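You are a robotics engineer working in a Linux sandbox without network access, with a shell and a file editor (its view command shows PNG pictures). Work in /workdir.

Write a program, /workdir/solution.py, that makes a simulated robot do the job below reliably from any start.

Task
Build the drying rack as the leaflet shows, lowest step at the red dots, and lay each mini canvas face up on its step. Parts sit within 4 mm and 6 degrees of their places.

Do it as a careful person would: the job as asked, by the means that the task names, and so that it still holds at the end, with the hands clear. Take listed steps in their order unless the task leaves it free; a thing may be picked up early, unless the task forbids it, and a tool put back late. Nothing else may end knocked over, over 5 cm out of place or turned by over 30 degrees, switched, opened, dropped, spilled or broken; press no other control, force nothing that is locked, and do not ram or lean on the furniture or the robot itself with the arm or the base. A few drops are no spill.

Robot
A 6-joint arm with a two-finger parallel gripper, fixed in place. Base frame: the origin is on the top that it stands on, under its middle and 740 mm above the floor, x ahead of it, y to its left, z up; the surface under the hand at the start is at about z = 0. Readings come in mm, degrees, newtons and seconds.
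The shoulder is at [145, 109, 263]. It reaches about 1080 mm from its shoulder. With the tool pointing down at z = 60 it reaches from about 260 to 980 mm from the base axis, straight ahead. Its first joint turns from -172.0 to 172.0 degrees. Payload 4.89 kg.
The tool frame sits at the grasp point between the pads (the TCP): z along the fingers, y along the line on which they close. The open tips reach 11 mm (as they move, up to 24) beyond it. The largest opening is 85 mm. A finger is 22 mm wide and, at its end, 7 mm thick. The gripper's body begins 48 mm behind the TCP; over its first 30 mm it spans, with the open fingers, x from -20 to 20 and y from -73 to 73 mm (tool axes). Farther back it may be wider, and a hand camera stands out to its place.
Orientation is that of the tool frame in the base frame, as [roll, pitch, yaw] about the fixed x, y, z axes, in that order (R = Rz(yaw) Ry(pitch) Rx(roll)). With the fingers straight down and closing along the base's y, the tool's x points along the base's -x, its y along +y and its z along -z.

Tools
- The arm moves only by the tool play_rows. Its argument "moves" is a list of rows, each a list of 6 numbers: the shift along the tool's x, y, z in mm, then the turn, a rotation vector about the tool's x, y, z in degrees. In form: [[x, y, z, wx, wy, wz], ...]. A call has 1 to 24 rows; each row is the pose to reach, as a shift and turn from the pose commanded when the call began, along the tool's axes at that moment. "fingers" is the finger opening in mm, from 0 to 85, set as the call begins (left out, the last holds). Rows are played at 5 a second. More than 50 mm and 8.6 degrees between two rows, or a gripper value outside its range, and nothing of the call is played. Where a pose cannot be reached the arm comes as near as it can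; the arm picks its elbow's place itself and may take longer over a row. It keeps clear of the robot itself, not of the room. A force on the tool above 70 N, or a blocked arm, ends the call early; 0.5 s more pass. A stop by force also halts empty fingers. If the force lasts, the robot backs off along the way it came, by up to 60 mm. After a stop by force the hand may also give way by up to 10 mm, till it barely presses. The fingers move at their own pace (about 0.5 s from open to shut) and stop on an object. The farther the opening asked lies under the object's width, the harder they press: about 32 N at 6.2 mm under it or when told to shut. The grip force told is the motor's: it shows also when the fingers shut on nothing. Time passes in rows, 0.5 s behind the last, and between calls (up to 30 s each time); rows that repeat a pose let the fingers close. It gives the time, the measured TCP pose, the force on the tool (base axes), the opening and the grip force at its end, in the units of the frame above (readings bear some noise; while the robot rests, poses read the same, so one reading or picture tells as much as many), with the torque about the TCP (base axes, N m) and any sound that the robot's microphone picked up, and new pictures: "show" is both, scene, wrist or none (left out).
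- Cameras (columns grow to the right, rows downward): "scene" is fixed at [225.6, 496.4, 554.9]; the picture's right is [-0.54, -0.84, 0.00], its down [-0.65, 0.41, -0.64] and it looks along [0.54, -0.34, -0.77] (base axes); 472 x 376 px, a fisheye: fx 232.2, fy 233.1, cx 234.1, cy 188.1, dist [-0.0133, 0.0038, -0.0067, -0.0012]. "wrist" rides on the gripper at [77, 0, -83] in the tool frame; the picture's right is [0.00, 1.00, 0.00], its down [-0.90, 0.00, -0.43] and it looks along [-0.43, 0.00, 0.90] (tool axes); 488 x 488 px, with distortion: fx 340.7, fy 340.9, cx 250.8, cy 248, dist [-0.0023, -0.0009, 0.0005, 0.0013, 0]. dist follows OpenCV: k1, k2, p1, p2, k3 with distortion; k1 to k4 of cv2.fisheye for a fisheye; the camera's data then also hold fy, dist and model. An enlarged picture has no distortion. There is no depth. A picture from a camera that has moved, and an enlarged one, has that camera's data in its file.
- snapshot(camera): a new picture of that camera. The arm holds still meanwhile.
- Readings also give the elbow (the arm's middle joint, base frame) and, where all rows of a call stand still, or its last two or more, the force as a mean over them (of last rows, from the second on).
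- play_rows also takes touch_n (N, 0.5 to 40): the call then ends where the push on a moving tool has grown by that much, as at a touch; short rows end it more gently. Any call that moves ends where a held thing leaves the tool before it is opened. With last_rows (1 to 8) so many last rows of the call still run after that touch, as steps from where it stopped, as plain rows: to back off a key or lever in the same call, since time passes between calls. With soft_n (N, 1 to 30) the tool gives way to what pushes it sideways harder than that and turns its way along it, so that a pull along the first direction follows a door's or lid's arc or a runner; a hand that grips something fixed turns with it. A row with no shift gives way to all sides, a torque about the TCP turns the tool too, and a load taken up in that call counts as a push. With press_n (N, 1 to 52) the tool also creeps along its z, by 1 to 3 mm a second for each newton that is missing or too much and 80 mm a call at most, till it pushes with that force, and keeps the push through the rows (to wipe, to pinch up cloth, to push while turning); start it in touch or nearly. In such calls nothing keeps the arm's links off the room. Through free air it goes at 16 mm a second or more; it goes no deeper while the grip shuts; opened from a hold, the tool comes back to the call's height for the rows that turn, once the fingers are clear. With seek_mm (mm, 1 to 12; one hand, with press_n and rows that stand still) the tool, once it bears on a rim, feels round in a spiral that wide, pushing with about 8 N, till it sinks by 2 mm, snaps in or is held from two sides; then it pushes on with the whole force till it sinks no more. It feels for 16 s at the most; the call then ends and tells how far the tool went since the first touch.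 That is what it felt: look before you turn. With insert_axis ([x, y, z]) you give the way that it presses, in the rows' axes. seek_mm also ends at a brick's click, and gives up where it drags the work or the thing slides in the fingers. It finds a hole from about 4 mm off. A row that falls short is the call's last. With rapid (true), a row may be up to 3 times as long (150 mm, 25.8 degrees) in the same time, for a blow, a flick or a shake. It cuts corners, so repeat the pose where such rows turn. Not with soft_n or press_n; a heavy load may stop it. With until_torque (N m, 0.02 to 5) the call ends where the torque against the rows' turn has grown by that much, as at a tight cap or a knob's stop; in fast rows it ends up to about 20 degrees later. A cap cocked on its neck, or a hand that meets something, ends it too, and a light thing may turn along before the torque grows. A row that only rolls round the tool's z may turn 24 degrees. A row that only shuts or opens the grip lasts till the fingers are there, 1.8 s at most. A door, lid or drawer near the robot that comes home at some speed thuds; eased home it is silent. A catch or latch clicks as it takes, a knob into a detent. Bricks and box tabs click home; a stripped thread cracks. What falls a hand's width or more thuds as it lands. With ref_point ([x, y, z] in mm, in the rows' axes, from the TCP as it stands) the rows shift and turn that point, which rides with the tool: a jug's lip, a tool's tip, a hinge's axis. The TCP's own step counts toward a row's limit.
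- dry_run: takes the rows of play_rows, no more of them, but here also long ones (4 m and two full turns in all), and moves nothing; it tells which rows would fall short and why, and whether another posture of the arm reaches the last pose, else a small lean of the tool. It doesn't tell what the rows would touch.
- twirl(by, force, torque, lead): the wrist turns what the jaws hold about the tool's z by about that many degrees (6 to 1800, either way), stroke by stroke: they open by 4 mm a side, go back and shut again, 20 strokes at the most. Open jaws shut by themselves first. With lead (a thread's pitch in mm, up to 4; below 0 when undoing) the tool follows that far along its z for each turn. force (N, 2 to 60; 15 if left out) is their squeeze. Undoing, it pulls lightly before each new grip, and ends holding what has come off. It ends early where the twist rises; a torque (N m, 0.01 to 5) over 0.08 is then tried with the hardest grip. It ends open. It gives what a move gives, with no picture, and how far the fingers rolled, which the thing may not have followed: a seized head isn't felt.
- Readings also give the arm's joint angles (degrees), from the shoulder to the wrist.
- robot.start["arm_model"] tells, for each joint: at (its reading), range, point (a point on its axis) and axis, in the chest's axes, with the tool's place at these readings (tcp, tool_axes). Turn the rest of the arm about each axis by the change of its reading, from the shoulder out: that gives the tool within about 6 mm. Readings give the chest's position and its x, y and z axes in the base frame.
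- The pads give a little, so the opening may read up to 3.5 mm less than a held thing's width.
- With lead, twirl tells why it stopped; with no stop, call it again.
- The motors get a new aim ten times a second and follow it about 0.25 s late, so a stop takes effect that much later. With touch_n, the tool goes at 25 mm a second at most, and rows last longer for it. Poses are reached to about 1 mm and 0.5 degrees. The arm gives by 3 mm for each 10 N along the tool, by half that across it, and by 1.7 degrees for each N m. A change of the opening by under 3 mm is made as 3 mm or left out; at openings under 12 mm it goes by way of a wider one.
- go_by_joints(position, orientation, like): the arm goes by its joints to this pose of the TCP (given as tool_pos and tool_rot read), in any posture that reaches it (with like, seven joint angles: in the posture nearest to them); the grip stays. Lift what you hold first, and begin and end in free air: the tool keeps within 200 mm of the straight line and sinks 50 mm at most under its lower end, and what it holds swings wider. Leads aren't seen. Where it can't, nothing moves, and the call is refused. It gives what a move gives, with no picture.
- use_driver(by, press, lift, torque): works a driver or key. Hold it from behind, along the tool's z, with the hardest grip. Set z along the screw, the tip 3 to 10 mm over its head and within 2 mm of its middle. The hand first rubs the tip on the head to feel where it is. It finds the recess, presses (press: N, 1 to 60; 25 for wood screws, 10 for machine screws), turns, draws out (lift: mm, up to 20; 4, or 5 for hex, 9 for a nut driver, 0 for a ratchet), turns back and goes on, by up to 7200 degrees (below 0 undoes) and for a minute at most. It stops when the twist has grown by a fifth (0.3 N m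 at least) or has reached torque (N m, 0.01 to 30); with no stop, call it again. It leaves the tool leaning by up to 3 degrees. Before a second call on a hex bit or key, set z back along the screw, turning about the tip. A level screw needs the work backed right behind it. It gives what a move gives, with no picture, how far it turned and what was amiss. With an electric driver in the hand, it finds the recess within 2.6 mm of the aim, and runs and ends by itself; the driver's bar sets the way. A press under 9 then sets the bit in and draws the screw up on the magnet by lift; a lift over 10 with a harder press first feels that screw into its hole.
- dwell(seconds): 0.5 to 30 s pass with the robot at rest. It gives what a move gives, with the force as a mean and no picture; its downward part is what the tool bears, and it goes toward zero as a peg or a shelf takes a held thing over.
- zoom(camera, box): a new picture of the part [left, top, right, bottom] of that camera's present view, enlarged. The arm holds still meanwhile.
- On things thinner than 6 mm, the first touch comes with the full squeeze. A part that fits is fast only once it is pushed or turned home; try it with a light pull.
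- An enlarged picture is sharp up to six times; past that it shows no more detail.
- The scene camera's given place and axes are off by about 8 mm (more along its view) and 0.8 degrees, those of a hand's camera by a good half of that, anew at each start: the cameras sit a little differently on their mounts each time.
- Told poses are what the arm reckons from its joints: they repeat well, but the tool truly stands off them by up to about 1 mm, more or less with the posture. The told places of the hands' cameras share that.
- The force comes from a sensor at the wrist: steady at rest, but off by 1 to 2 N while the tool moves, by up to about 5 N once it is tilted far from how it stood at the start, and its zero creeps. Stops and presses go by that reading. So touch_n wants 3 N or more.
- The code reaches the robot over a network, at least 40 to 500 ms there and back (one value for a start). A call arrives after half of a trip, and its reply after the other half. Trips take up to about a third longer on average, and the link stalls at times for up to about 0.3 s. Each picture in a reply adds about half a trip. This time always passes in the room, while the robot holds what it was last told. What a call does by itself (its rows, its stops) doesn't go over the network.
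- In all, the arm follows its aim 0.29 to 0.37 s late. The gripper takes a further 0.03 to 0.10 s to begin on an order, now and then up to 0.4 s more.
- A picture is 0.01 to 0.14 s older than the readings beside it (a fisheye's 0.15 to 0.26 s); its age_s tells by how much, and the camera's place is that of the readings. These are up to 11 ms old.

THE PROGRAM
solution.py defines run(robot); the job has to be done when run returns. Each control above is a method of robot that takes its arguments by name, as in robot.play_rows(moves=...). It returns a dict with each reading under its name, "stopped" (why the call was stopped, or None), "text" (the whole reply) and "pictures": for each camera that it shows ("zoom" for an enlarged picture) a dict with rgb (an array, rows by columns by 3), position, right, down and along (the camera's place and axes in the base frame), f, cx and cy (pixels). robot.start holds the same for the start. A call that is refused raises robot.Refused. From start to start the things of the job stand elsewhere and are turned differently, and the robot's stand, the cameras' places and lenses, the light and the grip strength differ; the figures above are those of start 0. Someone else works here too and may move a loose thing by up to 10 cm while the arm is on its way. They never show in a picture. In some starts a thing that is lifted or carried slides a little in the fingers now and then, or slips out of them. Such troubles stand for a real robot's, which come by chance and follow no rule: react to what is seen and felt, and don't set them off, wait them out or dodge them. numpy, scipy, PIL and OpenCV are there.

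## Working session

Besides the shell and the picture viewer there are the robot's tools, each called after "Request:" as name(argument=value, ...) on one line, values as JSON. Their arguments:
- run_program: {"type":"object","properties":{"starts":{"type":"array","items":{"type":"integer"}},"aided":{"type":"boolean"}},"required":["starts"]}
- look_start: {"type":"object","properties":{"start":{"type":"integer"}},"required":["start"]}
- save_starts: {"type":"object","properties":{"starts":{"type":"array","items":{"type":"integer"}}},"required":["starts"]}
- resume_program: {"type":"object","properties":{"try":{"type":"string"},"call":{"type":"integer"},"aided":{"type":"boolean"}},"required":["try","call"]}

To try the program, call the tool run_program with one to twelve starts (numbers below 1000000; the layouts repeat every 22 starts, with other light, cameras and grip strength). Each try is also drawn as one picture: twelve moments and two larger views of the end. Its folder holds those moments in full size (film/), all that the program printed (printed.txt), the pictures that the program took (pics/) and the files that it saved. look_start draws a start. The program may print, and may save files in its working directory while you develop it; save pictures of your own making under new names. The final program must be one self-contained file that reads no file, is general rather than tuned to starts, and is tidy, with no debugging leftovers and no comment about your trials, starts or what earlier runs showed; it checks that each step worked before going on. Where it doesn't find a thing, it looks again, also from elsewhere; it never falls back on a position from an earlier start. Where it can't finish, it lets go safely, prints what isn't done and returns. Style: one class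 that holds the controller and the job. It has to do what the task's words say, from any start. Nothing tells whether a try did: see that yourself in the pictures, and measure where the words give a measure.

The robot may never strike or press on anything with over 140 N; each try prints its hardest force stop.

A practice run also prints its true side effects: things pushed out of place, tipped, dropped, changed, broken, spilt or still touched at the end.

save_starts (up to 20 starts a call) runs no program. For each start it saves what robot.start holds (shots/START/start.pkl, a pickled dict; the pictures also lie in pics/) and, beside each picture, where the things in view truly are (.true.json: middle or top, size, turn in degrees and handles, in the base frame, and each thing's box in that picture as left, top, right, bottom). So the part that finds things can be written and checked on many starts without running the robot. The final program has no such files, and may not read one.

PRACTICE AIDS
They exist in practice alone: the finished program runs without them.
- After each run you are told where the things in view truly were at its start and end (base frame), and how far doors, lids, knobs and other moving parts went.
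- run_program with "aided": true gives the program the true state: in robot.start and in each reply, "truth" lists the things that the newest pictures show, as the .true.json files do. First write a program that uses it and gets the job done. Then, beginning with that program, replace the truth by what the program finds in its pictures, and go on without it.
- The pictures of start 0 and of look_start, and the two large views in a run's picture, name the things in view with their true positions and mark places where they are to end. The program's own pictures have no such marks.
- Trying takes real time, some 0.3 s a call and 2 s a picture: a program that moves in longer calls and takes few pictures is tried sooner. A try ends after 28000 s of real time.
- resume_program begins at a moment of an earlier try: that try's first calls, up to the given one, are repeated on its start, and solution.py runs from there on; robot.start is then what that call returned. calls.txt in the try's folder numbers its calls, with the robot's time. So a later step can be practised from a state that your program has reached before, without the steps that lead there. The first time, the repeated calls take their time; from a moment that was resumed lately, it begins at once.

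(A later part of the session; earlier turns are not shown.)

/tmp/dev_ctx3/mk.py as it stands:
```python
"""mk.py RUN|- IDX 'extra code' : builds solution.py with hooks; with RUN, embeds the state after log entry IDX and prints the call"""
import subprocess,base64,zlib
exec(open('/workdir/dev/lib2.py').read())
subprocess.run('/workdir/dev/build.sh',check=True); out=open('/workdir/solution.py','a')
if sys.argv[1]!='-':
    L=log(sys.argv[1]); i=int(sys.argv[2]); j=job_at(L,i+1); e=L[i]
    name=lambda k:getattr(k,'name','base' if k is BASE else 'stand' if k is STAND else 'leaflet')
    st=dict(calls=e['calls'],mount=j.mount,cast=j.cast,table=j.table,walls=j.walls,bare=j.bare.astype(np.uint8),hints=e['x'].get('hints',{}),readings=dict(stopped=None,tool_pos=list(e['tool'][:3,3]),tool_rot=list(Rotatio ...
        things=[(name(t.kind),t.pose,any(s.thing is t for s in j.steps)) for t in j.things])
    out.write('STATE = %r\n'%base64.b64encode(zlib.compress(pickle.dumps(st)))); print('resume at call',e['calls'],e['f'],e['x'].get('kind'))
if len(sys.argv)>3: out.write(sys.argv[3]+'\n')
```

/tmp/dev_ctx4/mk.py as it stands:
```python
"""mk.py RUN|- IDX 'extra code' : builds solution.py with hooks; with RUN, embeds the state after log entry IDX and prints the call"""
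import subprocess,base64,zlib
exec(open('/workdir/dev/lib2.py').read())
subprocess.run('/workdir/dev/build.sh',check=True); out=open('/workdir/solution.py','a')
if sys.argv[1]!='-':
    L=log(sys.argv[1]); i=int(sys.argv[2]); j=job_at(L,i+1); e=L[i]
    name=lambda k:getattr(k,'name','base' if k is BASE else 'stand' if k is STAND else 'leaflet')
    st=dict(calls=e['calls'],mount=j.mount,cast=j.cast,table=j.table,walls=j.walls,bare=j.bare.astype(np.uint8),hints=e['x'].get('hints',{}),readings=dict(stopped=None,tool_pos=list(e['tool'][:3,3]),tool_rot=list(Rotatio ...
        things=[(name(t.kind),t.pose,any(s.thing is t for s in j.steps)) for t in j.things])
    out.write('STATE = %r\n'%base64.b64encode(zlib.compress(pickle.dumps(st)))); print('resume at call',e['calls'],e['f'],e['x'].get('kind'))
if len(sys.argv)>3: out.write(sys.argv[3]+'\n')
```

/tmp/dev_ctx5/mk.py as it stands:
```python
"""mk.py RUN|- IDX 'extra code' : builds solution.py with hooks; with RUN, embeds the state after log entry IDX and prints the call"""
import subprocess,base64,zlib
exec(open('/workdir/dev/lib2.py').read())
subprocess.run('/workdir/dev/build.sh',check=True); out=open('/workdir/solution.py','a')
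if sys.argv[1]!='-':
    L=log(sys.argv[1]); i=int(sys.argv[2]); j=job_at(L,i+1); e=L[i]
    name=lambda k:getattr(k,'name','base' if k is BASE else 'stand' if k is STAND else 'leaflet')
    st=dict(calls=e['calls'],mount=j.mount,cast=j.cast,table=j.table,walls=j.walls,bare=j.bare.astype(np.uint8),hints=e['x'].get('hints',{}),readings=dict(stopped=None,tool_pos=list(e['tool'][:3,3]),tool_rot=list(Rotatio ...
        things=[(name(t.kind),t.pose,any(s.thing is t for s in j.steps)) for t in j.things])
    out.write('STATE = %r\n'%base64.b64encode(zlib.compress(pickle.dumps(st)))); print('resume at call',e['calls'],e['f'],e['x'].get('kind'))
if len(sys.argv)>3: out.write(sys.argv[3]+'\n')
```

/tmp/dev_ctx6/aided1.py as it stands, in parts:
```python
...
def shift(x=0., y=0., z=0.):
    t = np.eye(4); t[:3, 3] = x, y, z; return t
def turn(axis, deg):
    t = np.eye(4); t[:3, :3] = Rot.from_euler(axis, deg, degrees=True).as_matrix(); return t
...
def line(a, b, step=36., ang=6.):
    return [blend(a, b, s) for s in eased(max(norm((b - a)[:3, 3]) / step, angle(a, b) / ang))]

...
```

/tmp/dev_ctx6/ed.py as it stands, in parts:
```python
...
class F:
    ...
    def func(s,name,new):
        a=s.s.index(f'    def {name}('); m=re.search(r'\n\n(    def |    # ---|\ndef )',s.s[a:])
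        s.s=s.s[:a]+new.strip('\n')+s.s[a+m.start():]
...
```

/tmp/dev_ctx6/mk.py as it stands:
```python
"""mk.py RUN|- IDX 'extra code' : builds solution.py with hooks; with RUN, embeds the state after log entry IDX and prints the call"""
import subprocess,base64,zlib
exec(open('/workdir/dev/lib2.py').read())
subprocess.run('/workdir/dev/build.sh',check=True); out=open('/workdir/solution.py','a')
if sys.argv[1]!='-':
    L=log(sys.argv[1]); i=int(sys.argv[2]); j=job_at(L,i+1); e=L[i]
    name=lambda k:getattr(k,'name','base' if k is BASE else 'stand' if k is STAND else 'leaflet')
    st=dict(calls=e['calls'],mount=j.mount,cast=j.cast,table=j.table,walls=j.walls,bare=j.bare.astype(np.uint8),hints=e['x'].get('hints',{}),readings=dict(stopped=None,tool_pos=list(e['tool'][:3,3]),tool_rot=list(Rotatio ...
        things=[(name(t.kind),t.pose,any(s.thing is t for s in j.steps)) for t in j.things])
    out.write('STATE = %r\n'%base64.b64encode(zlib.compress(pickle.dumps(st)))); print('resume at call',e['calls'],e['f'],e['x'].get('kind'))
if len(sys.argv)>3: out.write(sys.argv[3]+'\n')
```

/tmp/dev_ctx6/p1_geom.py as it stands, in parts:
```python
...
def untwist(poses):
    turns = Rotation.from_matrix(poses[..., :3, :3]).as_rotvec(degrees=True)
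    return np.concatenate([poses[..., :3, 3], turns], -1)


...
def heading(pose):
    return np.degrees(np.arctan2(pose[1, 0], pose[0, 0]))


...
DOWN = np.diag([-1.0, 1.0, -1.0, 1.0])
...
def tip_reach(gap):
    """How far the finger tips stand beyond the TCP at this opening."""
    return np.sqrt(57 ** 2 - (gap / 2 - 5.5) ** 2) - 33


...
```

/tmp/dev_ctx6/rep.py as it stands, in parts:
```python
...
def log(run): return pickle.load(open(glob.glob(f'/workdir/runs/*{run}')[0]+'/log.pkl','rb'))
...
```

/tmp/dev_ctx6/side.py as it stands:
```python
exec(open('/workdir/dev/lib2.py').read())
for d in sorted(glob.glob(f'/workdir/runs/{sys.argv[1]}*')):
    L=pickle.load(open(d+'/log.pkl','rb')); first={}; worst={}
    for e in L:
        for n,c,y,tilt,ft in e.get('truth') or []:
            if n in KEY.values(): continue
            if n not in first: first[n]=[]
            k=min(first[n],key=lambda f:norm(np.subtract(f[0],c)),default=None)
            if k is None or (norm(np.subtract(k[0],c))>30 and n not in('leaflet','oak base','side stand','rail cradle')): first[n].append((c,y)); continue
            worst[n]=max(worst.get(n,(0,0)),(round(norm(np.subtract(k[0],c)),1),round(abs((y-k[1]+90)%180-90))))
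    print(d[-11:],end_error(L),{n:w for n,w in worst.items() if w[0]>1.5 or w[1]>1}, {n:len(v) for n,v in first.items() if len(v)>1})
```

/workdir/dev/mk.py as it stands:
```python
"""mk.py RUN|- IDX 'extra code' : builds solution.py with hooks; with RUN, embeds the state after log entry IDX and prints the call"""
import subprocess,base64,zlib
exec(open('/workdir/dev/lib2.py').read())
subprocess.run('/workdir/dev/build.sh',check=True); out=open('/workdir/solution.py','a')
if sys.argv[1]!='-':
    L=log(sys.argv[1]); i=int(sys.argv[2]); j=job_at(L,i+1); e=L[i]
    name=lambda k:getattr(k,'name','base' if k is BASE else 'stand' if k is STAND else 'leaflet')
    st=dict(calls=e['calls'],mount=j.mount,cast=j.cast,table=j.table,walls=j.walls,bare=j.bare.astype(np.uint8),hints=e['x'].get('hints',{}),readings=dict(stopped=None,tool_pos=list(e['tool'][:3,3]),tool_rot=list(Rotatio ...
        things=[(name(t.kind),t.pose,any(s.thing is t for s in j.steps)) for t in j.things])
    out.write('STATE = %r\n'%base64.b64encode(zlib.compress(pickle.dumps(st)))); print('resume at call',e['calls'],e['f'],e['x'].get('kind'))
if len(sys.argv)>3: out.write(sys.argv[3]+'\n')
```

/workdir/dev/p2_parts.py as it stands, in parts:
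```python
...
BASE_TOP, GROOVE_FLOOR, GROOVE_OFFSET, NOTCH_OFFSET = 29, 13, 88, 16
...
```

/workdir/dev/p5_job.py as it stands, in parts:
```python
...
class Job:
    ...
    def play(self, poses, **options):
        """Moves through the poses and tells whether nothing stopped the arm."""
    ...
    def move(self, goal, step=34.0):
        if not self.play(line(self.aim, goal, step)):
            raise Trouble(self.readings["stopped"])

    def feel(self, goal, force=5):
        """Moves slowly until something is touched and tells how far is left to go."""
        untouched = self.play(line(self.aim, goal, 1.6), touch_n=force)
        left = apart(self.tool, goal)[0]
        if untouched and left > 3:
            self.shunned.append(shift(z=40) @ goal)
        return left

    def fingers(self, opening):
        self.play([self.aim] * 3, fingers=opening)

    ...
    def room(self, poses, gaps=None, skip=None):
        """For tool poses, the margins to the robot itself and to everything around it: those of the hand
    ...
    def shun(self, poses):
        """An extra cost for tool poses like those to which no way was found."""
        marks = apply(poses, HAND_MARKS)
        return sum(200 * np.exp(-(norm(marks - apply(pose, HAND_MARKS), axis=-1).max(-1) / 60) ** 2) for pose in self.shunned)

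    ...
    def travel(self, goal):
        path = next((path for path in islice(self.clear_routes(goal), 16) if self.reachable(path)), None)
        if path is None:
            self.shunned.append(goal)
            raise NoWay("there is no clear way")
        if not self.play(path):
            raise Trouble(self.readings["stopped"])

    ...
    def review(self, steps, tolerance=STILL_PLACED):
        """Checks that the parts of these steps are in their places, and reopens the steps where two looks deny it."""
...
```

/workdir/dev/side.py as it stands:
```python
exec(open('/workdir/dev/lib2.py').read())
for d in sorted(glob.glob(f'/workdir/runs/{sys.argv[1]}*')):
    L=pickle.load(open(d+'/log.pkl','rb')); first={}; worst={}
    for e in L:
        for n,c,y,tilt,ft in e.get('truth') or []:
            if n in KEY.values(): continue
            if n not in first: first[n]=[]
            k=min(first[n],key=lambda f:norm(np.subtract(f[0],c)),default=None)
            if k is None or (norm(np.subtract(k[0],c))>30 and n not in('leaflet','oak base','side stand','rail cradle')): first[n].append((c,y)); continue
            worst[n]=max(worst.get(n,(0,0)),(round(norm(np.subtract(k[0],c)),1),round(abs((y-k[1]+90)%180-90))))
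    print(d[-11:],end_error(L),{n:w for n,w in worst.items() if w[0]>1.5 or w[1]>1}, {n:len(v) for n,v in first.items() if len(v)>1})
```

Request:
run_program(starts=[105,127,149,193,215,92,93,94], aided=true)

```text
start 105: the program ran to its end; ended at 1145 s after 511 calls; force stops 1, the hardest at 70 N; side effects: none; picture: runs/050_start105/film.png
truly, at the start (base frame, mm): drip tray middle [92.0, -297.0, 15.0], turned -137.0 degrees; stepped side middle [434.0, -50.0, 72.0], turned -133.0 degrees; stepped side middle [404.0, -83.0, 72.0], turned -133.0 degrees; wooden rail middle [400.0, 195.0, 14.0], turned -110.0 degrees; wooden rail middle [434.0, 183.0, 14.0], turned -110.0 degrees; wooden rail middle [468.0, 170.0, 14.0], turned -110.0 degrees; wooden rail middle [501.0, 158.0, 14.0], turned -110.0 degrees; wooden rail middle [535.0, 145.0, 14.0], turned -110.0 degrees; wooden rail middle [569.0, 133.0, 14.0], turned -110.0 degrees; green mini canvas middle [35.0, -494.0, 9.0], turned -99.0 degrees; violet mini canvas middle [-167.0, -351.0, 9.0], turned 17.0 degrees; side stand middle [419.0, -67.0, 13.0], turned -133.0 degrees; rail cradle middle [484.0, 164.0, 7.0], turned -20.0 degrees; oak base middle [267.0, -172.0, 18.0], turned -135.0 degrees; leaflet middle [395.0, -413.0, 133.0], turned -136.0 degrees
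truly, at the end (base frame, mm): drip tray middle [297.0, -203.0, 44.0], turned -135.0 degrees; stepped side middle [358.0, -138.0, 77.0], turned -135.0 degrees; stepped side middle [233.0, -262.0, 77.0], turned -135.0 degrees; wooden rail middle [285.0, -189.0, 107.0], turned 45.0 degrees; wooden rail middle [234.0, -137.0, 77.0], turned 45.0 degrees; wooden rail middle [256.0, -160.0, 77.0], turned 45.0 degrees; wooden rail middle [307.0, -211.0, 107.0], turned 44.0 degrees; wooden rail middle [336.0, -239.0, 137.0], turned 45.0 degrees; wooden rail middle [357.0, -262.0, 137.0], turned 45.0 degrees; green mini canvas middle [245.0, -150.0, 91.0], turned -135.0 degrees; magenta mini canvas middle [296.0, -200.0, 121.0], turned -135.0 degrees; violet mini canvas middle [346.0, -252.0, 151.0], turned -135.0 degrees; leaflet middle [396.0, -414.0, 133.0], turned -136.0 degrees; oak base middle [296.0, -200.0, 18.0], turned -135.0 degrees; side stand middle [419.0, -67.0, 13.0], turned -133.0 degrees
Taking up the tray again: the tray is not where it was
The rack is built and the canvases lie on it.

start 127: the program ran to its end; ended at 1231 s after 527 calls; force stops 1, the hardest at 70 N; side effects: none; picture: runs/050_start127/film.png
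truly, at the start (base frame, mm): drip tray middle [92.0, -297.0, 15.0], turned -137.0 degrees; stepped side middle [434.0, -50.0, 72.0], turned -133.0 degrees; stepped side middle [404.0, -83.0, 72.0], turned -133.0 degrees; wooden rail middle [400.0, 195.0, 14.0], turned -110.0 degrees; wooden rail middle [434.0, 183.0, 14.0], turned -110.0 degrees; wooden rail middle [468.0, 170.0, 14.0], turned -110.0 degrees; wooden rail middle [501.0, 158.0, 14.0], turned -110.0 degrees; wooden rail middle [535.0, 145.0, 14.0], turned -110.0 degrees; wooden rail middle [569.0, 133.0, 14.0], turned -110.0 degrees; magenta mini canvas middle [140.0, -601.0, 9.0], turned -126.0 degrees; violet mini canvas middle [-167.0, -351.0, 9.0], turned 17.0 degrees; leaflet middle [395.0, -413.0, 133.0], turned -136.0 degrees
truly, at the end (base frame, mm): drip tray middle [296.0, -200.0, 44.0], turned -134.0 degrees; stepped side middle [358.0, -137.0, 77.0], turned -134.0 degrees; stepped side middle [234.0, -262.0, 77.0], turned -135.0 degrees; wooden rail middle [284.0, -189.0, 107.0], turned 45.0 degrees; wooden rail middle [233.0, -138.0, 77.0], turned 45.0 degrees; wooden rail middle [256.0, -161.0, 77.0], turned 45.0 degrees; wooden rail middle [307.0, -210.0, 107.0], turned 45.0 degrees; wooden rail middle [335.0, -239.0, 137.0], turned 45.0 degrees; wooden rail middle [357.0, -262.0, 137.0], turned 45.0 degrees; green mini canvas middle [244.0, -149.0, 91.0], turned -135.0 degrees; magenta mini canvas middle [296.0, -199.0, 121.0], turned -135.0 degrees; violet mini canvas middle [347.0, -250.0, 151.0], turned -135.0 degrees; leaflet middle [396.0, -414.0, 133.0], turned -136.0 degrees; oak base middle [296.0, -199.0, 18.0], turned -135.0 degrees; side stand middle [419.0, -67.0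, 13.0], turned -133.0 degrees
Taking up the violet canvas again: there is no clear way
The rack is built and the canvases lie on it.

start 149: the program ran to its end; ended at 1020 s after 492 calls; force stops 2, the hardest at 70 N; side effects: none; picture: runs/050_start149/film.png
truly, at the start (base frame, mm): drip tray middle [92.0, -297.0, 15.0], turned -137.0 degrees; stepped side middle [434.0, -50.0, 72.0], turned -133.0 degrees; stepped side middle [404.0, -83.0, 72.0], turned -133.0 degrees; wooden rail middle [400.0, 195.0, 14.0], turned -110.0 degrees; wooden rail middle [434.0, 183.0, 14.0], turned -110.0 degrees; wooden rail middle [468.0, 170.0, 14.0], turned -110.0 degrees; wooden rail middle [501.0, 158.0, 14.0], turned -110.0 degrees; wooden rail middle [535.0, 145.0, 14.0], turned -110.0 degrees; wooden rail middle [569.0, 133.0, 14.0], turned -110.0 degrees; green mini canvas middle [35.0, -494.0, 9.0], turned -99.0 degrees; magenta mini canvas middle [140.0, -601.0, 9.0], turned -126.0 degrees; violet mini canvas middle [-167.0, -351.0, 9.0], turned 17.0 degrees; rail cradle middle [484.0, 164.0, 7.0], turned -20.0 degrees; side stand middle [419.0, -67.0, 13.0], turned -133.0 degrees; oak base middle [267.0, -172.0, 18.0], turned -135.0 degrees
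truly, at the end (base frame, mm): drip tray middle [298.0, -203.0, 44.0], turned -135.0 degrees; stepped side middle [360.0, -140.0, 77.0], turned -135.0 degrees; stepped side middle [235.0, -264.0, 77.0], turned -135.0 degrees; wooden rail middle [286.0, -191.0, 107.0], turned 45.0 degrees; wooden rail middle [235.0, -141.0, 77.0], turned 45.0 degrees; wooden rail middle [257.0, -163.0, 77.0], turned 45.0 degrees; wooden rail middle [309.0, -214.0, 107.0], turned 45.0 degrees; wooden rail middle [337.0, -242.0, 137.0], turned 45.0 degrees; wooden rail middle [359.0, -265.0, 137.0], turned 45.0 degrees; green mini canvas middle [246.0, -151.0, 91.0], turned -135.0 degrees; magenta mini canvas middle [298.0, -202.0, 121.0], turned -135.0 degrees; violet mini canvas middle [348.0, -255.0, 151.0], turned -135.0 degrees; leaflet middle [399.0, -416.0, 133.0], turned -136.0 degrees; oak base middle [298.0, -202.0, 18.0], turned -135.0 degrees; side stand middle [419.0, -67.0, 13.0], turned -133.0 degrees
Taking up the violet canvas again: there is no clear way
The rack is built and the canvases lie on it.

start 193: the simulator could not run this start; take another

start 215: the program ran to its end; ended at 1277 s after 542 calls; force stops 0; side effects: none; picture: runs/050_start215/film.png
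truly, at the start (base frame, mm): drip tray middle [92.0, -297.0, 15.0], turned -137.0 degrees; stepped side middle [434.0, -50.0, 72.0], turned -133.0 degrees; stepped side middle [404.0, -83.0, 72.0], turned -133.0 degrees; wooden rail middle [400.0, 195.0, 14.0], turned -110.0 degrees; wooden rail middle [434.0, 183.0, 14.0], turned -110.0 degrees; wooden rail middle [468.0, 170.0, 14.0], turned -110.0 degrees; wooden rail middle [501.0, 158.0, 14.0], turned -110.0 degrees; wooden rail middle [535.0, 145.0, 14.0], turned -110.0 degrees; wooden rail middle [569.0, 133.0, 14.0], turned -110.0 degrees; green mini canvas middle [35.0, -494.0, 9.0], turned -99.0 degrees; magenta mini canvas middle [140.0, -601.0, 9.0], turned -126.0 degrees; violet mini canvas middle [-167.0, -351.0, 9.0], turned 17.0 degrees; leaflet middle [395.0, -413.0, 133.0], turned -136.0 degrees; oak base middle [267.0, -172.0, 18.0], turned -135.0 degrees; side stand middle [419.0, -67.0, 13.0], turned -133.0 degrees
truly, at the end (base frame, mm): drip tray middle [295.0, -199.0, 44.0], turned -135.0 degrees; stepped side middle [358.0, -138.0, 77.0], turned -135.0 degrees; stepped side middle [234.0, -263.0, 77.0], turned -135.0 degrees; wooden rail middle [285.0, -189.0, 107.0], turned 45.0 degrees; wooden rail middle [234.0, -138.0, 77.0], turned 45.0 degrees; wooden rail middle [256.0, -161.0, 77.0], turned 45.0 degrees; wooden rail middle [307.0, -211.0, 107.0], turned 45.0 degrees; wooden rail middle [336.0, -240.0, 137.0], turned 45.0 degrees; wooden rail middle [358.0, -263.0, 137.0], turned 45.0 degrees; green mini canvas middle [245.0, -151.0, 91.0], turned -135.0 degrees; magenta mini canvas middle [297.0, -200.0, 121.0], turned -135.0 degrees; violet mini canvas middle [346.0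, -252.0, 151.0], turned -135.0 degrees; leaflet middle [397.0, -415.0, 133.0], turned -136.0 degrees; oak base middle [296.0, -201.0, 18.0], turned -135.0 degrees; side stand middle [419.0, -67.0, 13.0], turned -133.0 degrees
Taking up the violet canvas again: there is no clear way
The rack is built and the canvases lie on it.

start 92: the program ran to its end; ended at 792 s after 409 calls; force stops 0; side effects: none; picture: runs/050_start92/film.png
truly, at the start (base frame, mm): drip tray middle [339.0, -154.0, 15.0], turned -91.0 degrees; stepped side middle [328.0, 276.0, 72.0], turned -101.0 degrees; stepped side middle [320.0, 232.0, 72.0], turned -101.0 degrees; wooden rail middle [196.0, 490.0, 14.0], turned -111.0 degrees; wooden rail middle [230.0, 477.0, 14.0], turned -111.0 degrees; wooden rail middle [263.0, 464.0, 14.0], turned -111.0 degrees; wooden rail middle [297.0, 452.0, 14.0], turned -111.0 degrees; wooden rail middle [331.0, 439.0, 14.0], turned -111.0 degrees; wooden rail middle [364.0, 426.0, 14.0], turned -111.0 degrees; green mini canvas middle [333.0, -298.0, 9.0], turned -170.0 degrees; magenta mini canvas middle [585.0, -345.0, 9.0], turned -84.0 degrees; leaflet middle [574.0, 6.0, 133.0], turned -91.0 degrees; oak base middle [310.0, 67.0, 18.0], turned -90.0 degrees; side stand middle [324.0, 254.0, 13.0], turned -101.0 degrees
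truly, at the end (base frame, mm): drip tray middle [310.0, 67.0, 44.0], turned -90.0 degrees; stepped side middle [310.0, 155.0, 77.0], turned -90.0 degrees; stepped side middle [310.0, -21.0, 77.0], turned -90.0 degrees; wooden rail middle [398.0, 67.0, 137.0], turned 90.0 degrees; wooden rail middle [365.0, 67.0, 137.0], turned 90.0 degrees; wooden rail middle [325.0, 68.0, 107.0], turned 90.0 degrees; wooden rail middle [293.0, 67.0, 107.0], turned 90.0 degrees; wooden rail middle [254.0, 67.0, 77.0], turned 90.0 degrees; wooden rail middle [222.0, 66.0, 77.0], turned 90.0 degrees; green mini canvas middle [238.0, 67.0, 91.0], turned -90.0 degrees; magenta mini canvas middle [310.0, 67.0, 121.0], turned -90.0 degrees; violet mini canvas middle [382.0, 67.0, 151.0], turned -90.0 degrees; leaflet middle [574.0, 6.0, 133.0], turned -91.0 degrees; oak base middle [310.0, 67.0, 18.0], turned -90.0 degrees; side stand middle [324.0, 254.0, 13.0], turned -101.0 degrees
The rack is built and the canvases lie on it.

start 93: the program ran to its end; ended at 905 s after 420 calls; force stops 0; side effects: none; picture: runs/050_start93/film.png
truly, at the start (base frame, mm): drip tray middle [517.0, -116.0, 15.0], turned -44.0 degrees; stepped side middle [251.0, 235.0, 72.0], turned -44.0 degrees; stepped side middle [284.0, 204.0, 72.0], turned -44.0 degrees; wooden rail middle [106.0, 345.0, 14.0], turned -48.0 degrees; wooden rail middle [133.0, 369.0, 14.0], turned -48.0 degrees; wooden rail middle [160.0, 393.0, 14.0], turned -48.0 degrees; wooden rail middle [187.0, 417.0, 14.0], turned -48.0 degrees; wooden rail middle [213.0, 441.0, 14.0], turned -48.0 degrees; wooden rail middle [240.0, 466.0, 14.0], turned -48.0 degrees; green mini canvas middle [737.0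, -238.0, 9.0], turned 127.0 degrees; magenta mini canvas middle [810.0, -135.0, 9.0], turned -45.0 degrees; violet mini canvas middle [583.0, -311.0, 9.0], turned -97.0 degrees; leaflet middle [621.0, 181.0, 133.0], turned -50.0 degrees; oak base middle [384.0, 54.0, 18.0], turned -45.0 degrees; side stand middle [268.0, 219.0, 13.0], turned -44.0 degrees
truly, at the end (base frame, mm): drip tray middle [384.0, 54.0, 44.0], turned 135.0 degrees; stepped side middle [322.0, 117.0, 77.0], turned -45.0 degrees; stepped side middle [446.0, -8.0, 77.0], turned -45.0 degrees; wooden rail middle [322.0, -8.0, 77.0], turned 135.0 degrees; wooden rail middle [345.0, 15.0, 77.0], turned 135.0 degrees; wooden rail middle [373.0, 43.0, 107.0], turned 135.0 degrees; wooden rail middle [396.0, 65.0, 107.0], turned 135.0 degrees; wooden rail middle [425.0, 93.0, 137.0], turned 135.0 degrees; wooden rail middle [446.0, 116.0, 137.0], turned 135.0 degrees; green mini canvas middle [334.0, 4.0, 91.0], turned -45.0 degrees; magenta mini canvas middle [385.0, 54.0, 121.0], turned -45.0 degrees; violet mini canvas middle [436.0, 105.0, 151.0], turned -45.0 degrees; leaflet middle [621.0, 181.0, 133.0], turned -50.0 degrees; oak base middle [384.0, 54.0, 18.0], turned -45.0 degrees; side stand middle [268.0, 219.0, 13.0], turned -44.0 degrees
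The rack is built and the canvases lie on it.

start 94: the program ran to its end; ended at 1020 s after 480 calls; force stops 0; side effects: none; picture: runs/050_start94/film.png
truly, at the start (base frame, mm): drip tray middle [268.0, -362.0, 15.0], turned -90.0 degrees; stepped side middle [307.0, 73.0, 72.0], turned -83.0 degrees; stepped side middle [312.0, 29.0, 72.0], turned -83.0 degrees; wooden rail middle [273.0, 291.0, 14.0], turned -97.0 degrees; wooden rail middle [309.0, 286.0, 14.0], turned -97.0 degrees; wooden rail middle [344.0, 281.0, 14.0], turned -97.0 degrees; wooden rail middle [380.0, 277.0, 14.0], turned -97.0 degrees; wooden rail middle [416.0, 272.0, 14.0], turned -97.0 degrees; wooden rail middle [451.0, 267.0, 14.0], turned -97.0 degrees; green mini canvas middle [289.0, -552.0, 9.0], turned -94.0 degrees; magenta mini canvas middle [448.0, -569.0, 9.0], turned 172.0 degrees; violet mini canvas middle [206.0, -592.0, 9.0], turned 82.0 degrees; leaflet middle [564.0, -261.0, 133.0], turned -86.0 degrees; oak base middle [310.0, -133.0, 18.0], turned -90.0 degrees; side stand middle [309.0, 51.0, 13.0], turned -83.0 degrees
truly, at the end (base frame, mm): drip tray middle [309.0, -133.0, 44.0], turned -90.0 degrees; stepped side middle [310.0, -45.0, 77.0], turned -90.0 degrees; stepped side middle [310.0, -221.0, 77.0], turned -90.0 degrees; wooden rail middle [398.0, -133.0, 137.0], turned 90.0 degrees; wooden rail middle [326.0, -133.0, 107.0], turned 90.0 degrees; wooden rail middle [254.0, -133.0, 77.0], turned 90.0 degrees; wooden rail middle [223.0, -133.0, 77.0], turned 90.0 degrees; wooden rail middle [295.0, -133.0, 107.0], turned 90.0 degrees; wooden rail middle [367.0, -132.0, 137.0], turned 90.0 degrees; green mini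 canvas middle [239.0, -133.0, 91.0], turned -90.0 degrees; magenta mini canvas middle [311.0, -133.0, 121.0], turned -90.0 degrees; violet mini canvas middle [382.0, -133.0, 151.0], turned -90.0 degrees; leaflet middle [564.0, -261.0, 133.0], turned -86.0 degrees; oak base middle [310.0, -133.0, 18.0], turned -90.0 degrees; side stand middle [309.0, 51.0, 13.0], turned -83.0 degrees
Taking up the violet canvas again: the violet canvas is not where it was
Taking up the violet canvas again: the violet canvas slipped out
The rack is built and the canvases lie on it.
```

```bash
cd /workdir; python3 dev/side.py 050; python3 - <<'E'
exec(open('dev/lib2.py').read())
for r in ('050_start105','050_start127','050_start149','050_start215'):
    L=log(r); print(r)
    for i,e in enumerate(L):
        if e['f']=='play' and (e['x']['opt'].get('touch_n')==30 or 'limit' in (e['stopped'] or '')):
            print('  ',i,e['x']['opt'],np.round((e['tool']-L[i-1]['tool'])[:3,3],1),'t %.1f'%(e['t']-L[i-1]['t']),e['gap'],e['force'],(e['stopped'] or '')[:70])
        if e['f']=='slide_base': print('   slide',round(e['x']['d'],1),np.round(e['x']['rack'][:3,3],1),round(heading(e['x']['rack']),1))
E
python3 dev/rep.py 050_start149 0 3000 | sed -n '/PLAN t.*violet/,$p' | grep -vE "search|hunt| fit " | cut -c1-250 | head -30
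```

```text
50_start105 END 12 seen worst 3.2 tray {'oak base': (np.float64(40.3), 0)} {}
50_start127 END 12 seen worst 1.6 rail {'oak base': (np.float64(39.6), 0)} {}
50_start149 END 12 seen worst 2.3 violet canvas {'oak base': (np.float64(43.1), 0), 'leaflet': (np.float64(5.0), 0)} {}
50_start215 END 12 seen worst 2.2 tray {'leaflet': (np.float64(2.8), 0), 'oak base': (np.float64(41.0), 0)} {}
050_start92 END 12 seen worst 1.4 rail {} {'canvas peg': 4}
050_start93 END 12 seen worst 1.5 rail {} {'canvas peg': 3}
050_start94 END 12 seen worst 1.4 rail {} {'canvas peg': 4}
050_start105
   163 {'touch_n': 30} [ 3.  -2.9 -0.5] t 2.2 12.0 [2.2, -2.6, -0.2] stopped in row 8: the force on the tool passed its limit at 70 N (the 
   slide 43 [ 269.5 -174.7    0. ] -45.1
   185 {'touch_n': 30} [ 26.4 -26.6  -0.5] t 8.4 12.0 [-4.4, 4.0, -0.1] 
   slide 38 [ 295.9 -201.3    0. ] -45.1
050_start127
   163 {'touch_n': 30} [ 15.6 -14.   -1.5] t 4.2 12.0 [-2.8, 3.0, 1.4] stopped in row 18: the force on the tool passed its limit at 70 N (the
   slide 42 [ 282.2 -185.5    0.9] -45.0
   185 {'touch_n': 30} [ 13.7 -13.1  -1.2] t 5.3 12.0 [-4.6, 4.8, -0.5] 
   slide 20 [ 294.7 -198.4    0.9] -44.7
   207 {'touch_n': 30} [ 1.6 -1.2 -0.2] t 3.3 12.0 [-5.8, 5.3, 1.8] 
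   slide 3 [ 295.4 -198.9    0.9] -44.6
050_start149
   163 {'touch_n': 30} [ 3.1 -3.2 -0.2] t 2.1 12.0 [4.3, -3.0, -0.7] stopped in row 8: the force on the tool changed by as much as was aske
   slide 43 [ 269.4 -175.6   -0.3] -45.1
   184 {'fingers': 5} [0.  0.  0.4] t 1.1 12.0 [0.4, -0.3, -0.5] stopped in row 2: the force on the tool passed its limit at 70 N (the 
   185 {'touch_n': 30} [ 28.4 -28.3  -0.2] t 7.9 12.0 [2.5, 0.3, -0.3] stopped in row 4: the force on the tool passed its limit at 70 N (the 
   slide 38 [ 297.4 -202.7   -0.3] -45.0
050_start215
   163 {'touch_n': 30} [ 29.3 -28.6  -1. ] t 9.2 12.0 [-6.3, 5.8, 2.2] 
   slide 42 [ 295.8 -200.4    0. ] -44.9
741 PLAN t827 call 407 cpu0 NoGrip('the violet canvas cannot be gripped')
742  play {'fingers': 85} left [0.2 0.1 0.1] gap 84.8 [1.2, -0.1, 0.1]  
751  play {'touch_n': 5} left [-0.1 -0.6  0.3] gap 84.8 [0.0, -0.8, -0.3]  
752  play {'touch_n': 5} left [-0.1 -0.1 -0.4] gap 85.0 [0.1, -0.1, -0.4]  
756 DO t863 call 421 cpu1 
795 RECOVER cpu15  [(array([-190.8, -394.6,    9.6]), 'tilt 0 yaw 170')] truth [([-190.0, -394.0, 9.0], -10.0, 0)]
796 PLAN violet canvas True grip [  42.5    0.   -12.3   95.4    0.  -152.6] to [ 348.2 -253.7  151.1    0.    -0.    45. ] cpu0
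797  play {'fingers': 61} left [0.1 0.  0. ] gap 61.1 [1.2, -0.8, 0.1]  
798  short would fall short: row 9, 10, 11, 12, 13, 14 (row 9: the arm would meet the robot's body; short by 8.0 mm and 2.0 degrees; no clear posture reaches the last pose from here; it does with the tool turned by [7.0, -1.0, -13.0] degrees about th
811 TRAVEL t928 call 457 cpu7 NoWay('there is no clear way')
812 PICK t928 call 457 cpu7 NoWay('there is no clear way')
813 DO t928 call 457 cpu30 NoWay('there is no clear way')
814 PLAN violet canvas True grip [  70.3    0.   -15.3   73.2    0.  -164.4] to [ 348.2 -253.7  151.1    0.    -0.    45. ] cpu0
815  play {'fingers': 61} left [0.1 0.  0. ] gap 61.1 [1.0, -0.5, -0.3]  
824  play {'touch_n': 5} left [-0.   0.8 -0.1] gap 60.8 [0.6, -0.3, -0.2]  
825  play {'fingers': 43.8} left [0.1 0.8 0.1] gap 51.2 [0.3, -0.4, 0.2]  
840  play {'touch_n': 15} left [-0.3 -0.4  0.6] gap 51.2 [0.4, 0.2, -1.0]  
841  play {'touch_n': 5} left [-0.4 -0.7  6. ] gap 51.2 [0.7, -0.2, 0.2] stopped in row 9: the force on the tool  
842 SEAT t998 call 476 cpu0  True [-0.2 -0.9  0.7]
843  play {'fingers': 61} left [-0.1  0.1  0. ] gap 60.8 [0.2, -0.3, -0.3]  
860 DO t1013 call 486 cpu20 
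```

```bash
cd /workdir && python3 dev/rep.py 050_start149 150 158 | cut -c1-120; cat > /tmp/s1.py <<'E'
def SCRIPT(j):
    B = j.base.pose; back = B[:3, 0]
    tools = np.array([B @ shift(109, 0, BASE_TOP) @ turn("z", s) @ DOWN @ shift(z=-tip_reach(12)) for s in (90, -90)])
    j.fingers(20)
    tool = tools[np.argmax(np.minimum(j.room(shift(z=40) @ tools), 60).sum(0))]
    j.travel(shift(z=40) @ tool); at = 0
    for name, up, shut in (('grip0.7', 0.7, 5), ('pad1.2', 1.2, 0), ('grip2.2', 2.2, 5), ('pad0.3', 0.3, 0)):
        out = []
        for k in range(10):
            P = lambda u, z=0: shift(*back * u) @ shift(z=up + z) @ tool
            j.move(P(at, 12), 8); j.feel(P(at))
            way = 1 if at < 16 else -1; end = 32 if way > 0 else 0
            if shut:
                j.fingers(shut)
                if j.readings['stopped']: out.append('SHUTSTOP')
            ok = j.play(line(j.aim, P(end + (0 if shut else 4 * way)), 1.6), touch_n=30)
            F = B[:3, :3].T @ j.readings['ft_force']; rel = B[:3, :3].T @ (j.tool - P(0))[:3, 3]
            at = rel[0] - (0 if shut else 4 * way)
            out.append(f"{F[0]:.0f}/{F[2]:.0f}/{rel[2]:.1f}" if ok else f"STOP({rel[0]:.0f},{j.readings['stopped'].split('limit at')[-1][:6]})")
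            j.fingers(20); j.move(P(at), 3); j.move(P(at, 12), 8)
        print(name, ' '.join(out))
    j.move(shift(z=50) @ j.aim, 10)
E
python3 dev/mk.py 050_start149 156 "$(cat /tmp/s1.py)"
```

```text
153  search violet 22 [1.15]
154  fit violet canvas [22, 23] q0.63 moved [ 5.  -4.6  0.   0.   0.  -1.3] [1.2 -0.2 -0.5 p0.0 y-0.3]
155 INSPECT t122 call 78 cpu1 
156  play {'fingers': 26} left [-0.4  0.4 -0. ] gap 25.5 [1.3, -1.1, 0.9]  
1799 solution.py
resume at call 79 play None
```

Request:
resume_program(try="050_start149", call=79, aided=true)

```text
start 149: the program ran to its end; ended at 749 s after 307 calls; force stops 3, the hardest at 70 N; side effects: none; picture: runs/051_start149/film.png
truly, at the start (base frame, mm): drip tray middle [92.0, -297.0, 15.0], turned -137.0 degrees; stepped side middle [434.0, -50.0, 72.0], turned -133.0 degrees; stepped side middle [404.0, -83.0, 72.0], turned -133.0 degrees; wooden rail middle [400.0, 195.0, 14.0], turned -110.0 degrees; wooden rail middle [434.0, 183.0, 14.0], turned -110.0 degrees; wooden rail middle [468.0, 170.0, 14.0], turned -110.0 degrees; wooden rail middle [501.0, 158.0, 14.0], turned -110.0 degrees; wooden rail middle [535.0, 145.0, 14.0], turned -110.0 degrees; wooden rail middle [569.0, 133.0, 14.0], turned -110.0 degrees; green mini canvas middle [35.0, -494.0, 9.0], turned -99.0 degrees; magenta mini canvas middle [140.0, -601.0, 9.0], turned -126.0 degrees; violet mini canvas middle [-167.0, -351.0, 9.0], turned 17.0 degrees; rail cradle middle [484.0, 164.0, 7.0], turned -20.0 degrees; side stand middle [419.0, -67.0, 13.0], turned -133.0 degrees; oak base middle [267.0, -172.0, 18.0], turned -135.0 degrees
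truly, at the end (base frame, mm): drip tray middle [92.0, -297.0, 15.0], turned -137.0 degrees; stepped side middle [434.0, -50.0, 72.0], turned -133.0 degrees; stepped side middle [404.0, -83.0, 72.0], turned -133.0 degrees; wooden rail middle [535.0, 145.0, 14.0], turned -110.0 degrees; wooden rail middle [569.0, 133.0, 14.0], turned -110.0 degrees; green mini canvas middle [35.0, -494.0, 9.0], turned -99.0 degrees; magenta mini canvas middle [140.0, -601.0, 9.0], turned -126.0 degrees; violet mini canvas middle [-167.0, -351.0, 9.0], turned 17.0 degrees; oak base middle [302.0, -205.0, 18.0], turned -135.0 degrees; leaflet middle [402.0, -419.0, 133.0], turned -136.0 degrees; side stand middle [419.0, -67.0, 13.0], turned -133.0 degrees
grip0.7 -7/1/0.4 STOP(25, 70 N ) SHUTSTOP 0/-0/0.1 -9/5/0.3 1/-1/0.2 -3/2/0.4 0/-1/0.3 -3/2/0.3 0/-1/0.1 -3/2/0.5
pad1.2 -0/-1/0.1 -7/1/-0.4 -0/-0/0.1 -3/-0/0.2 0/-1/0.5 -7/-0/-0.4 -0/-0/0.6 -6/0/-0.5 -1/-1/-0.1 -7/1/-0.3
grip2.2 0/-1/-0.2 -2/0/-0.3 -1/-1/-0.0 -1/-1/0.3 0/-0/-0.1 -1/-0/0.3 0/-1/-0.0 -1/-0/-0.3 0/-1/-0.1 -1/-0/0.4
pad0.3 -0/-1/0.5 -5/1/0.6 1/1/0.4 -4/1/0.5 -0/-1/0.4 -5/1/0.3 -0/-1/0.6 -4/1/0.5 -1/-1/0.6 -5/0/0.4
```

```bash
cd /workdir && cat > /tmp/s1.py <<'E'
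def SCRIPT(j):
    B0 = j.base.pose
    for name, up, shut in (('pad', 1.0, 0), ('grip2.2', 2.2, 5), ('grip0.7', 0.7, 5)):
        out = []
        for k in range(10):
            B = j.base.pose; back = B[:3, 0]; at = (inv(B0) @ B)[0, 3]; d = (32 if at < 16 else 0) - at
            tools = np.array([B @ shift(109, 0, BASE_TOP + up) @ turn("z", s) @ DOWN @ shift(z=-tip_reach(12)) for s in (90, -90)])
            j.fingers(22)
            tool = tools[np.argmax(np.minimum(j.room(shift(z=40) @ tools), 60).sum(0))]
            j.travel(shift(z=40) @ tool); j.move(shift(z=12) @ tool, 8)
            if j.feel(tool) > 1.5: out.append('HIGH')
            if shut:
                j.fingers(shut)
                if j.readings['stopped']: out.append('SHUTSTOP')
            slack = 0 if shut else 5 * np.sign(d)
            ok = j.play(line(j.aim, shift(*back * (d + slack)) @ tool, 1.6), touch_n=30)
            F = B[:3, :3].T @ j.readings['ft_force']; rel = B[:3, :3].T @ (j.tool - tool)[:3, 3]
            out.append(f"{F[0]:.0f}/{F[2]:.0f}/{rel[2]:.1f}" if ok else f"STOP({rel[0]:.0f},{j.readings['stopped'].split('limit at')[-1][:6]})")
            j.base.pose = B @ shift(rel[0] - slack)
            if shut: j.fingers(22)
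            else: j.move(shift(*back * -slack) @ j.aim, 3)
            j.move(shift(z=50) @ j.aim, 10); j.review([])
        print(name, ' '.join(out), untwist(inv(B0) @ j.base.pose).round(1))
E
python3 dev/mk.py 050_start149 156 "$(cat /tmp/s1.py)"
```

```text
1799 solution.py
resume at call 79 play None
```

Request:
resume_program(try="050_start149", call=79, aided=true)

```text
start 149: the program ran to its end; ended at 1132 s after 532 calls; force stops 2, the hardest at 70 N; side effects: none; picture: runs/052_start149/film.png
truly, at the start (base frame, mm): drip tray middle [92.0, -297.0, 15.0], turned -137.0 degrees; stepped side middle [434.0, -50.0, 72.0], turned -133.0 degrees; stepped side middle [404.0, -83.0, 72.0], turned -133.0 degrees; wooden rail middle [400.0, 195.0, 14.0], turned -110.0 degrees; wooden rail middle [434.0, 183.0, 14.0], turned -110.0 degrees; wooden rail middle [468.0, 170.0, 14.0], turned -110.0 degrees; wooden rail middle [501.0, 158.0, 14.0], turned -110.0 degrees; wooden rail middle [535.0, 145.0, 14.0], turned -110.0 degrees; wooden rail middle [569.0, 133.0, 14.0], turned -110.0 degrees; green mini canvas middle [35.0, -494.0, 9.0], turned -99.0 degrees; magenta mini canvas middle [140.0, -601.0, 9.0], turned -126.0 degrees; violet mini canvas middle [-167.0, -351.0, 9.0], turned 17.0 degrees; rail cradle middle [484.0, 164.0, 7.0], turned -20.0 degrees; side stand middle [419.0, -67.0, 13.0], turned -133.0 degrees; oak base middle [267.0, -172.0, 18.0], turned -135.0 degrees
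truly, at the end (base frame, mm): drip tray middle [92.0, -297.0, 15.0], turned -137.0 degrees; stepped side middle [434.0, -50.0, 72.0], turned -133.0 degrees; stepped side middle [404.0, -83.0, 72.0], turned -133.0 degrees; wooden rail middle [400.0, 195.0, 14.0], turned -110.0 degrees; wooden rail middle [434.0, 183.0, 14.0], turned -110.0 degrees; wooden rail middle [468.0, 170.0, 14.0], turned -110.0 degrees; wooden rail middle [501.0, 158.0, 14.0], turned -110.0 degrees; wooden rail middle [535.0, 145.0, 14.0], turned -110.0 degrees; wooden rail middle [569.0, 133.0, 14.0], turned -110.0 degrees; green mini canvas middle [35.0, -494.0, 9.0], turned -99.0 degrees; magenta mini canvas middle [140.0, -601.0, 9.0], turned -126.0 degrees; violet mini canvas middle [-167.0, -351.0, 9.0], turned 17.0 degrees; leaflet middle [395.0, -413.0, 133.0], turned -136.0 degrees; oak base middle [269.0, -170.0, 18.0], turned -135.0 degrees; side stand middle [419.0, -67.0, 13.0], turned -133.0 degrees
pad -8/1/-0.2 8/1/0.6 -7/1/-0.6 7/-0/1.1 -9/1/-0.4 6/0/0.4 -8/1/-0.3 6/-1/0.8 -8/1/-0.3 7/0/0.7 [ 3.   0.9  0.   0.   0.  -0.1]
grip2.2 -7/-0/-0.9 7/-0/0.4 -6/-1/-0.5 5/1/0.8 -6/-1/-1.3 4/-1/0.4 -7/-0/-0.5 5/-1/0.8 -6/-0/-1.1 6/0/0.3 [ 2.1  1.8  0.  -0.   0.  -0.1]
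grip0.7 -8/1/0.5 5/1/0.5 STOP(1, 70 N ) STOP(12, 70 N ) -9/1/0.3 6/0/0.6 STOP(26,stoppe) 6/0/0.6 -9/0/0.7 5/-0/0.6 [ 1.5  3.6  0.   0.   0.  -0.2]
```

```bash
cd /workdir; python3 - <<'E'
import sys; sys.path.insert(0,'/workdir/dev'); from ed import F
with F('p5_job') as f:
    f.func('slide_base','''
    def slide_base(self, distance):
        """Draws the base straight back with the pad of one finger at the inside of its rear rim, just clear of its top."""
        opening, slack, back = 22, 5, self.base.pose[:3, 0]
        tools = np.array([self.base.pose @ shift(109, 0, BASE_TOP) @ turn("z", spin) @ DOWN
                          @ shift(z=-tip_reach(opening)) for spin in (90, -90)])
        self.fingers(opening)
        above = shift(z=40) @ tools
        tool = tools[np.argmax(np.minimum(self.room(above), 60).sum(0) - self.shun(above))]
        self.travel(shift(z=40) @ tool)
        self.move(shift(z=12) @ tool, 8)
        if self.feel(shift(z=-3) @ tool) < 5.5:
            start = shift(z=self.tool[2, 3] - tool[2, 3] + 1.8) @ tool
            self.move(start)
            self.feel(shift(*back * (slack + distance + 1.5)) @ start, 30)
            self.base.pose = self.base.pose @ shift(max(back @ (self.tool - start)[:3, 3] - slack - 0.5, 0))
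            self.move(shift(*back * -slack) @ self.aim, 3)
        self.move(shift(z=50) @ self.aim, 10)
        self.review([])
''')
E
python3 dev/mk.py - 0
```

```text
1799 solution.py
```

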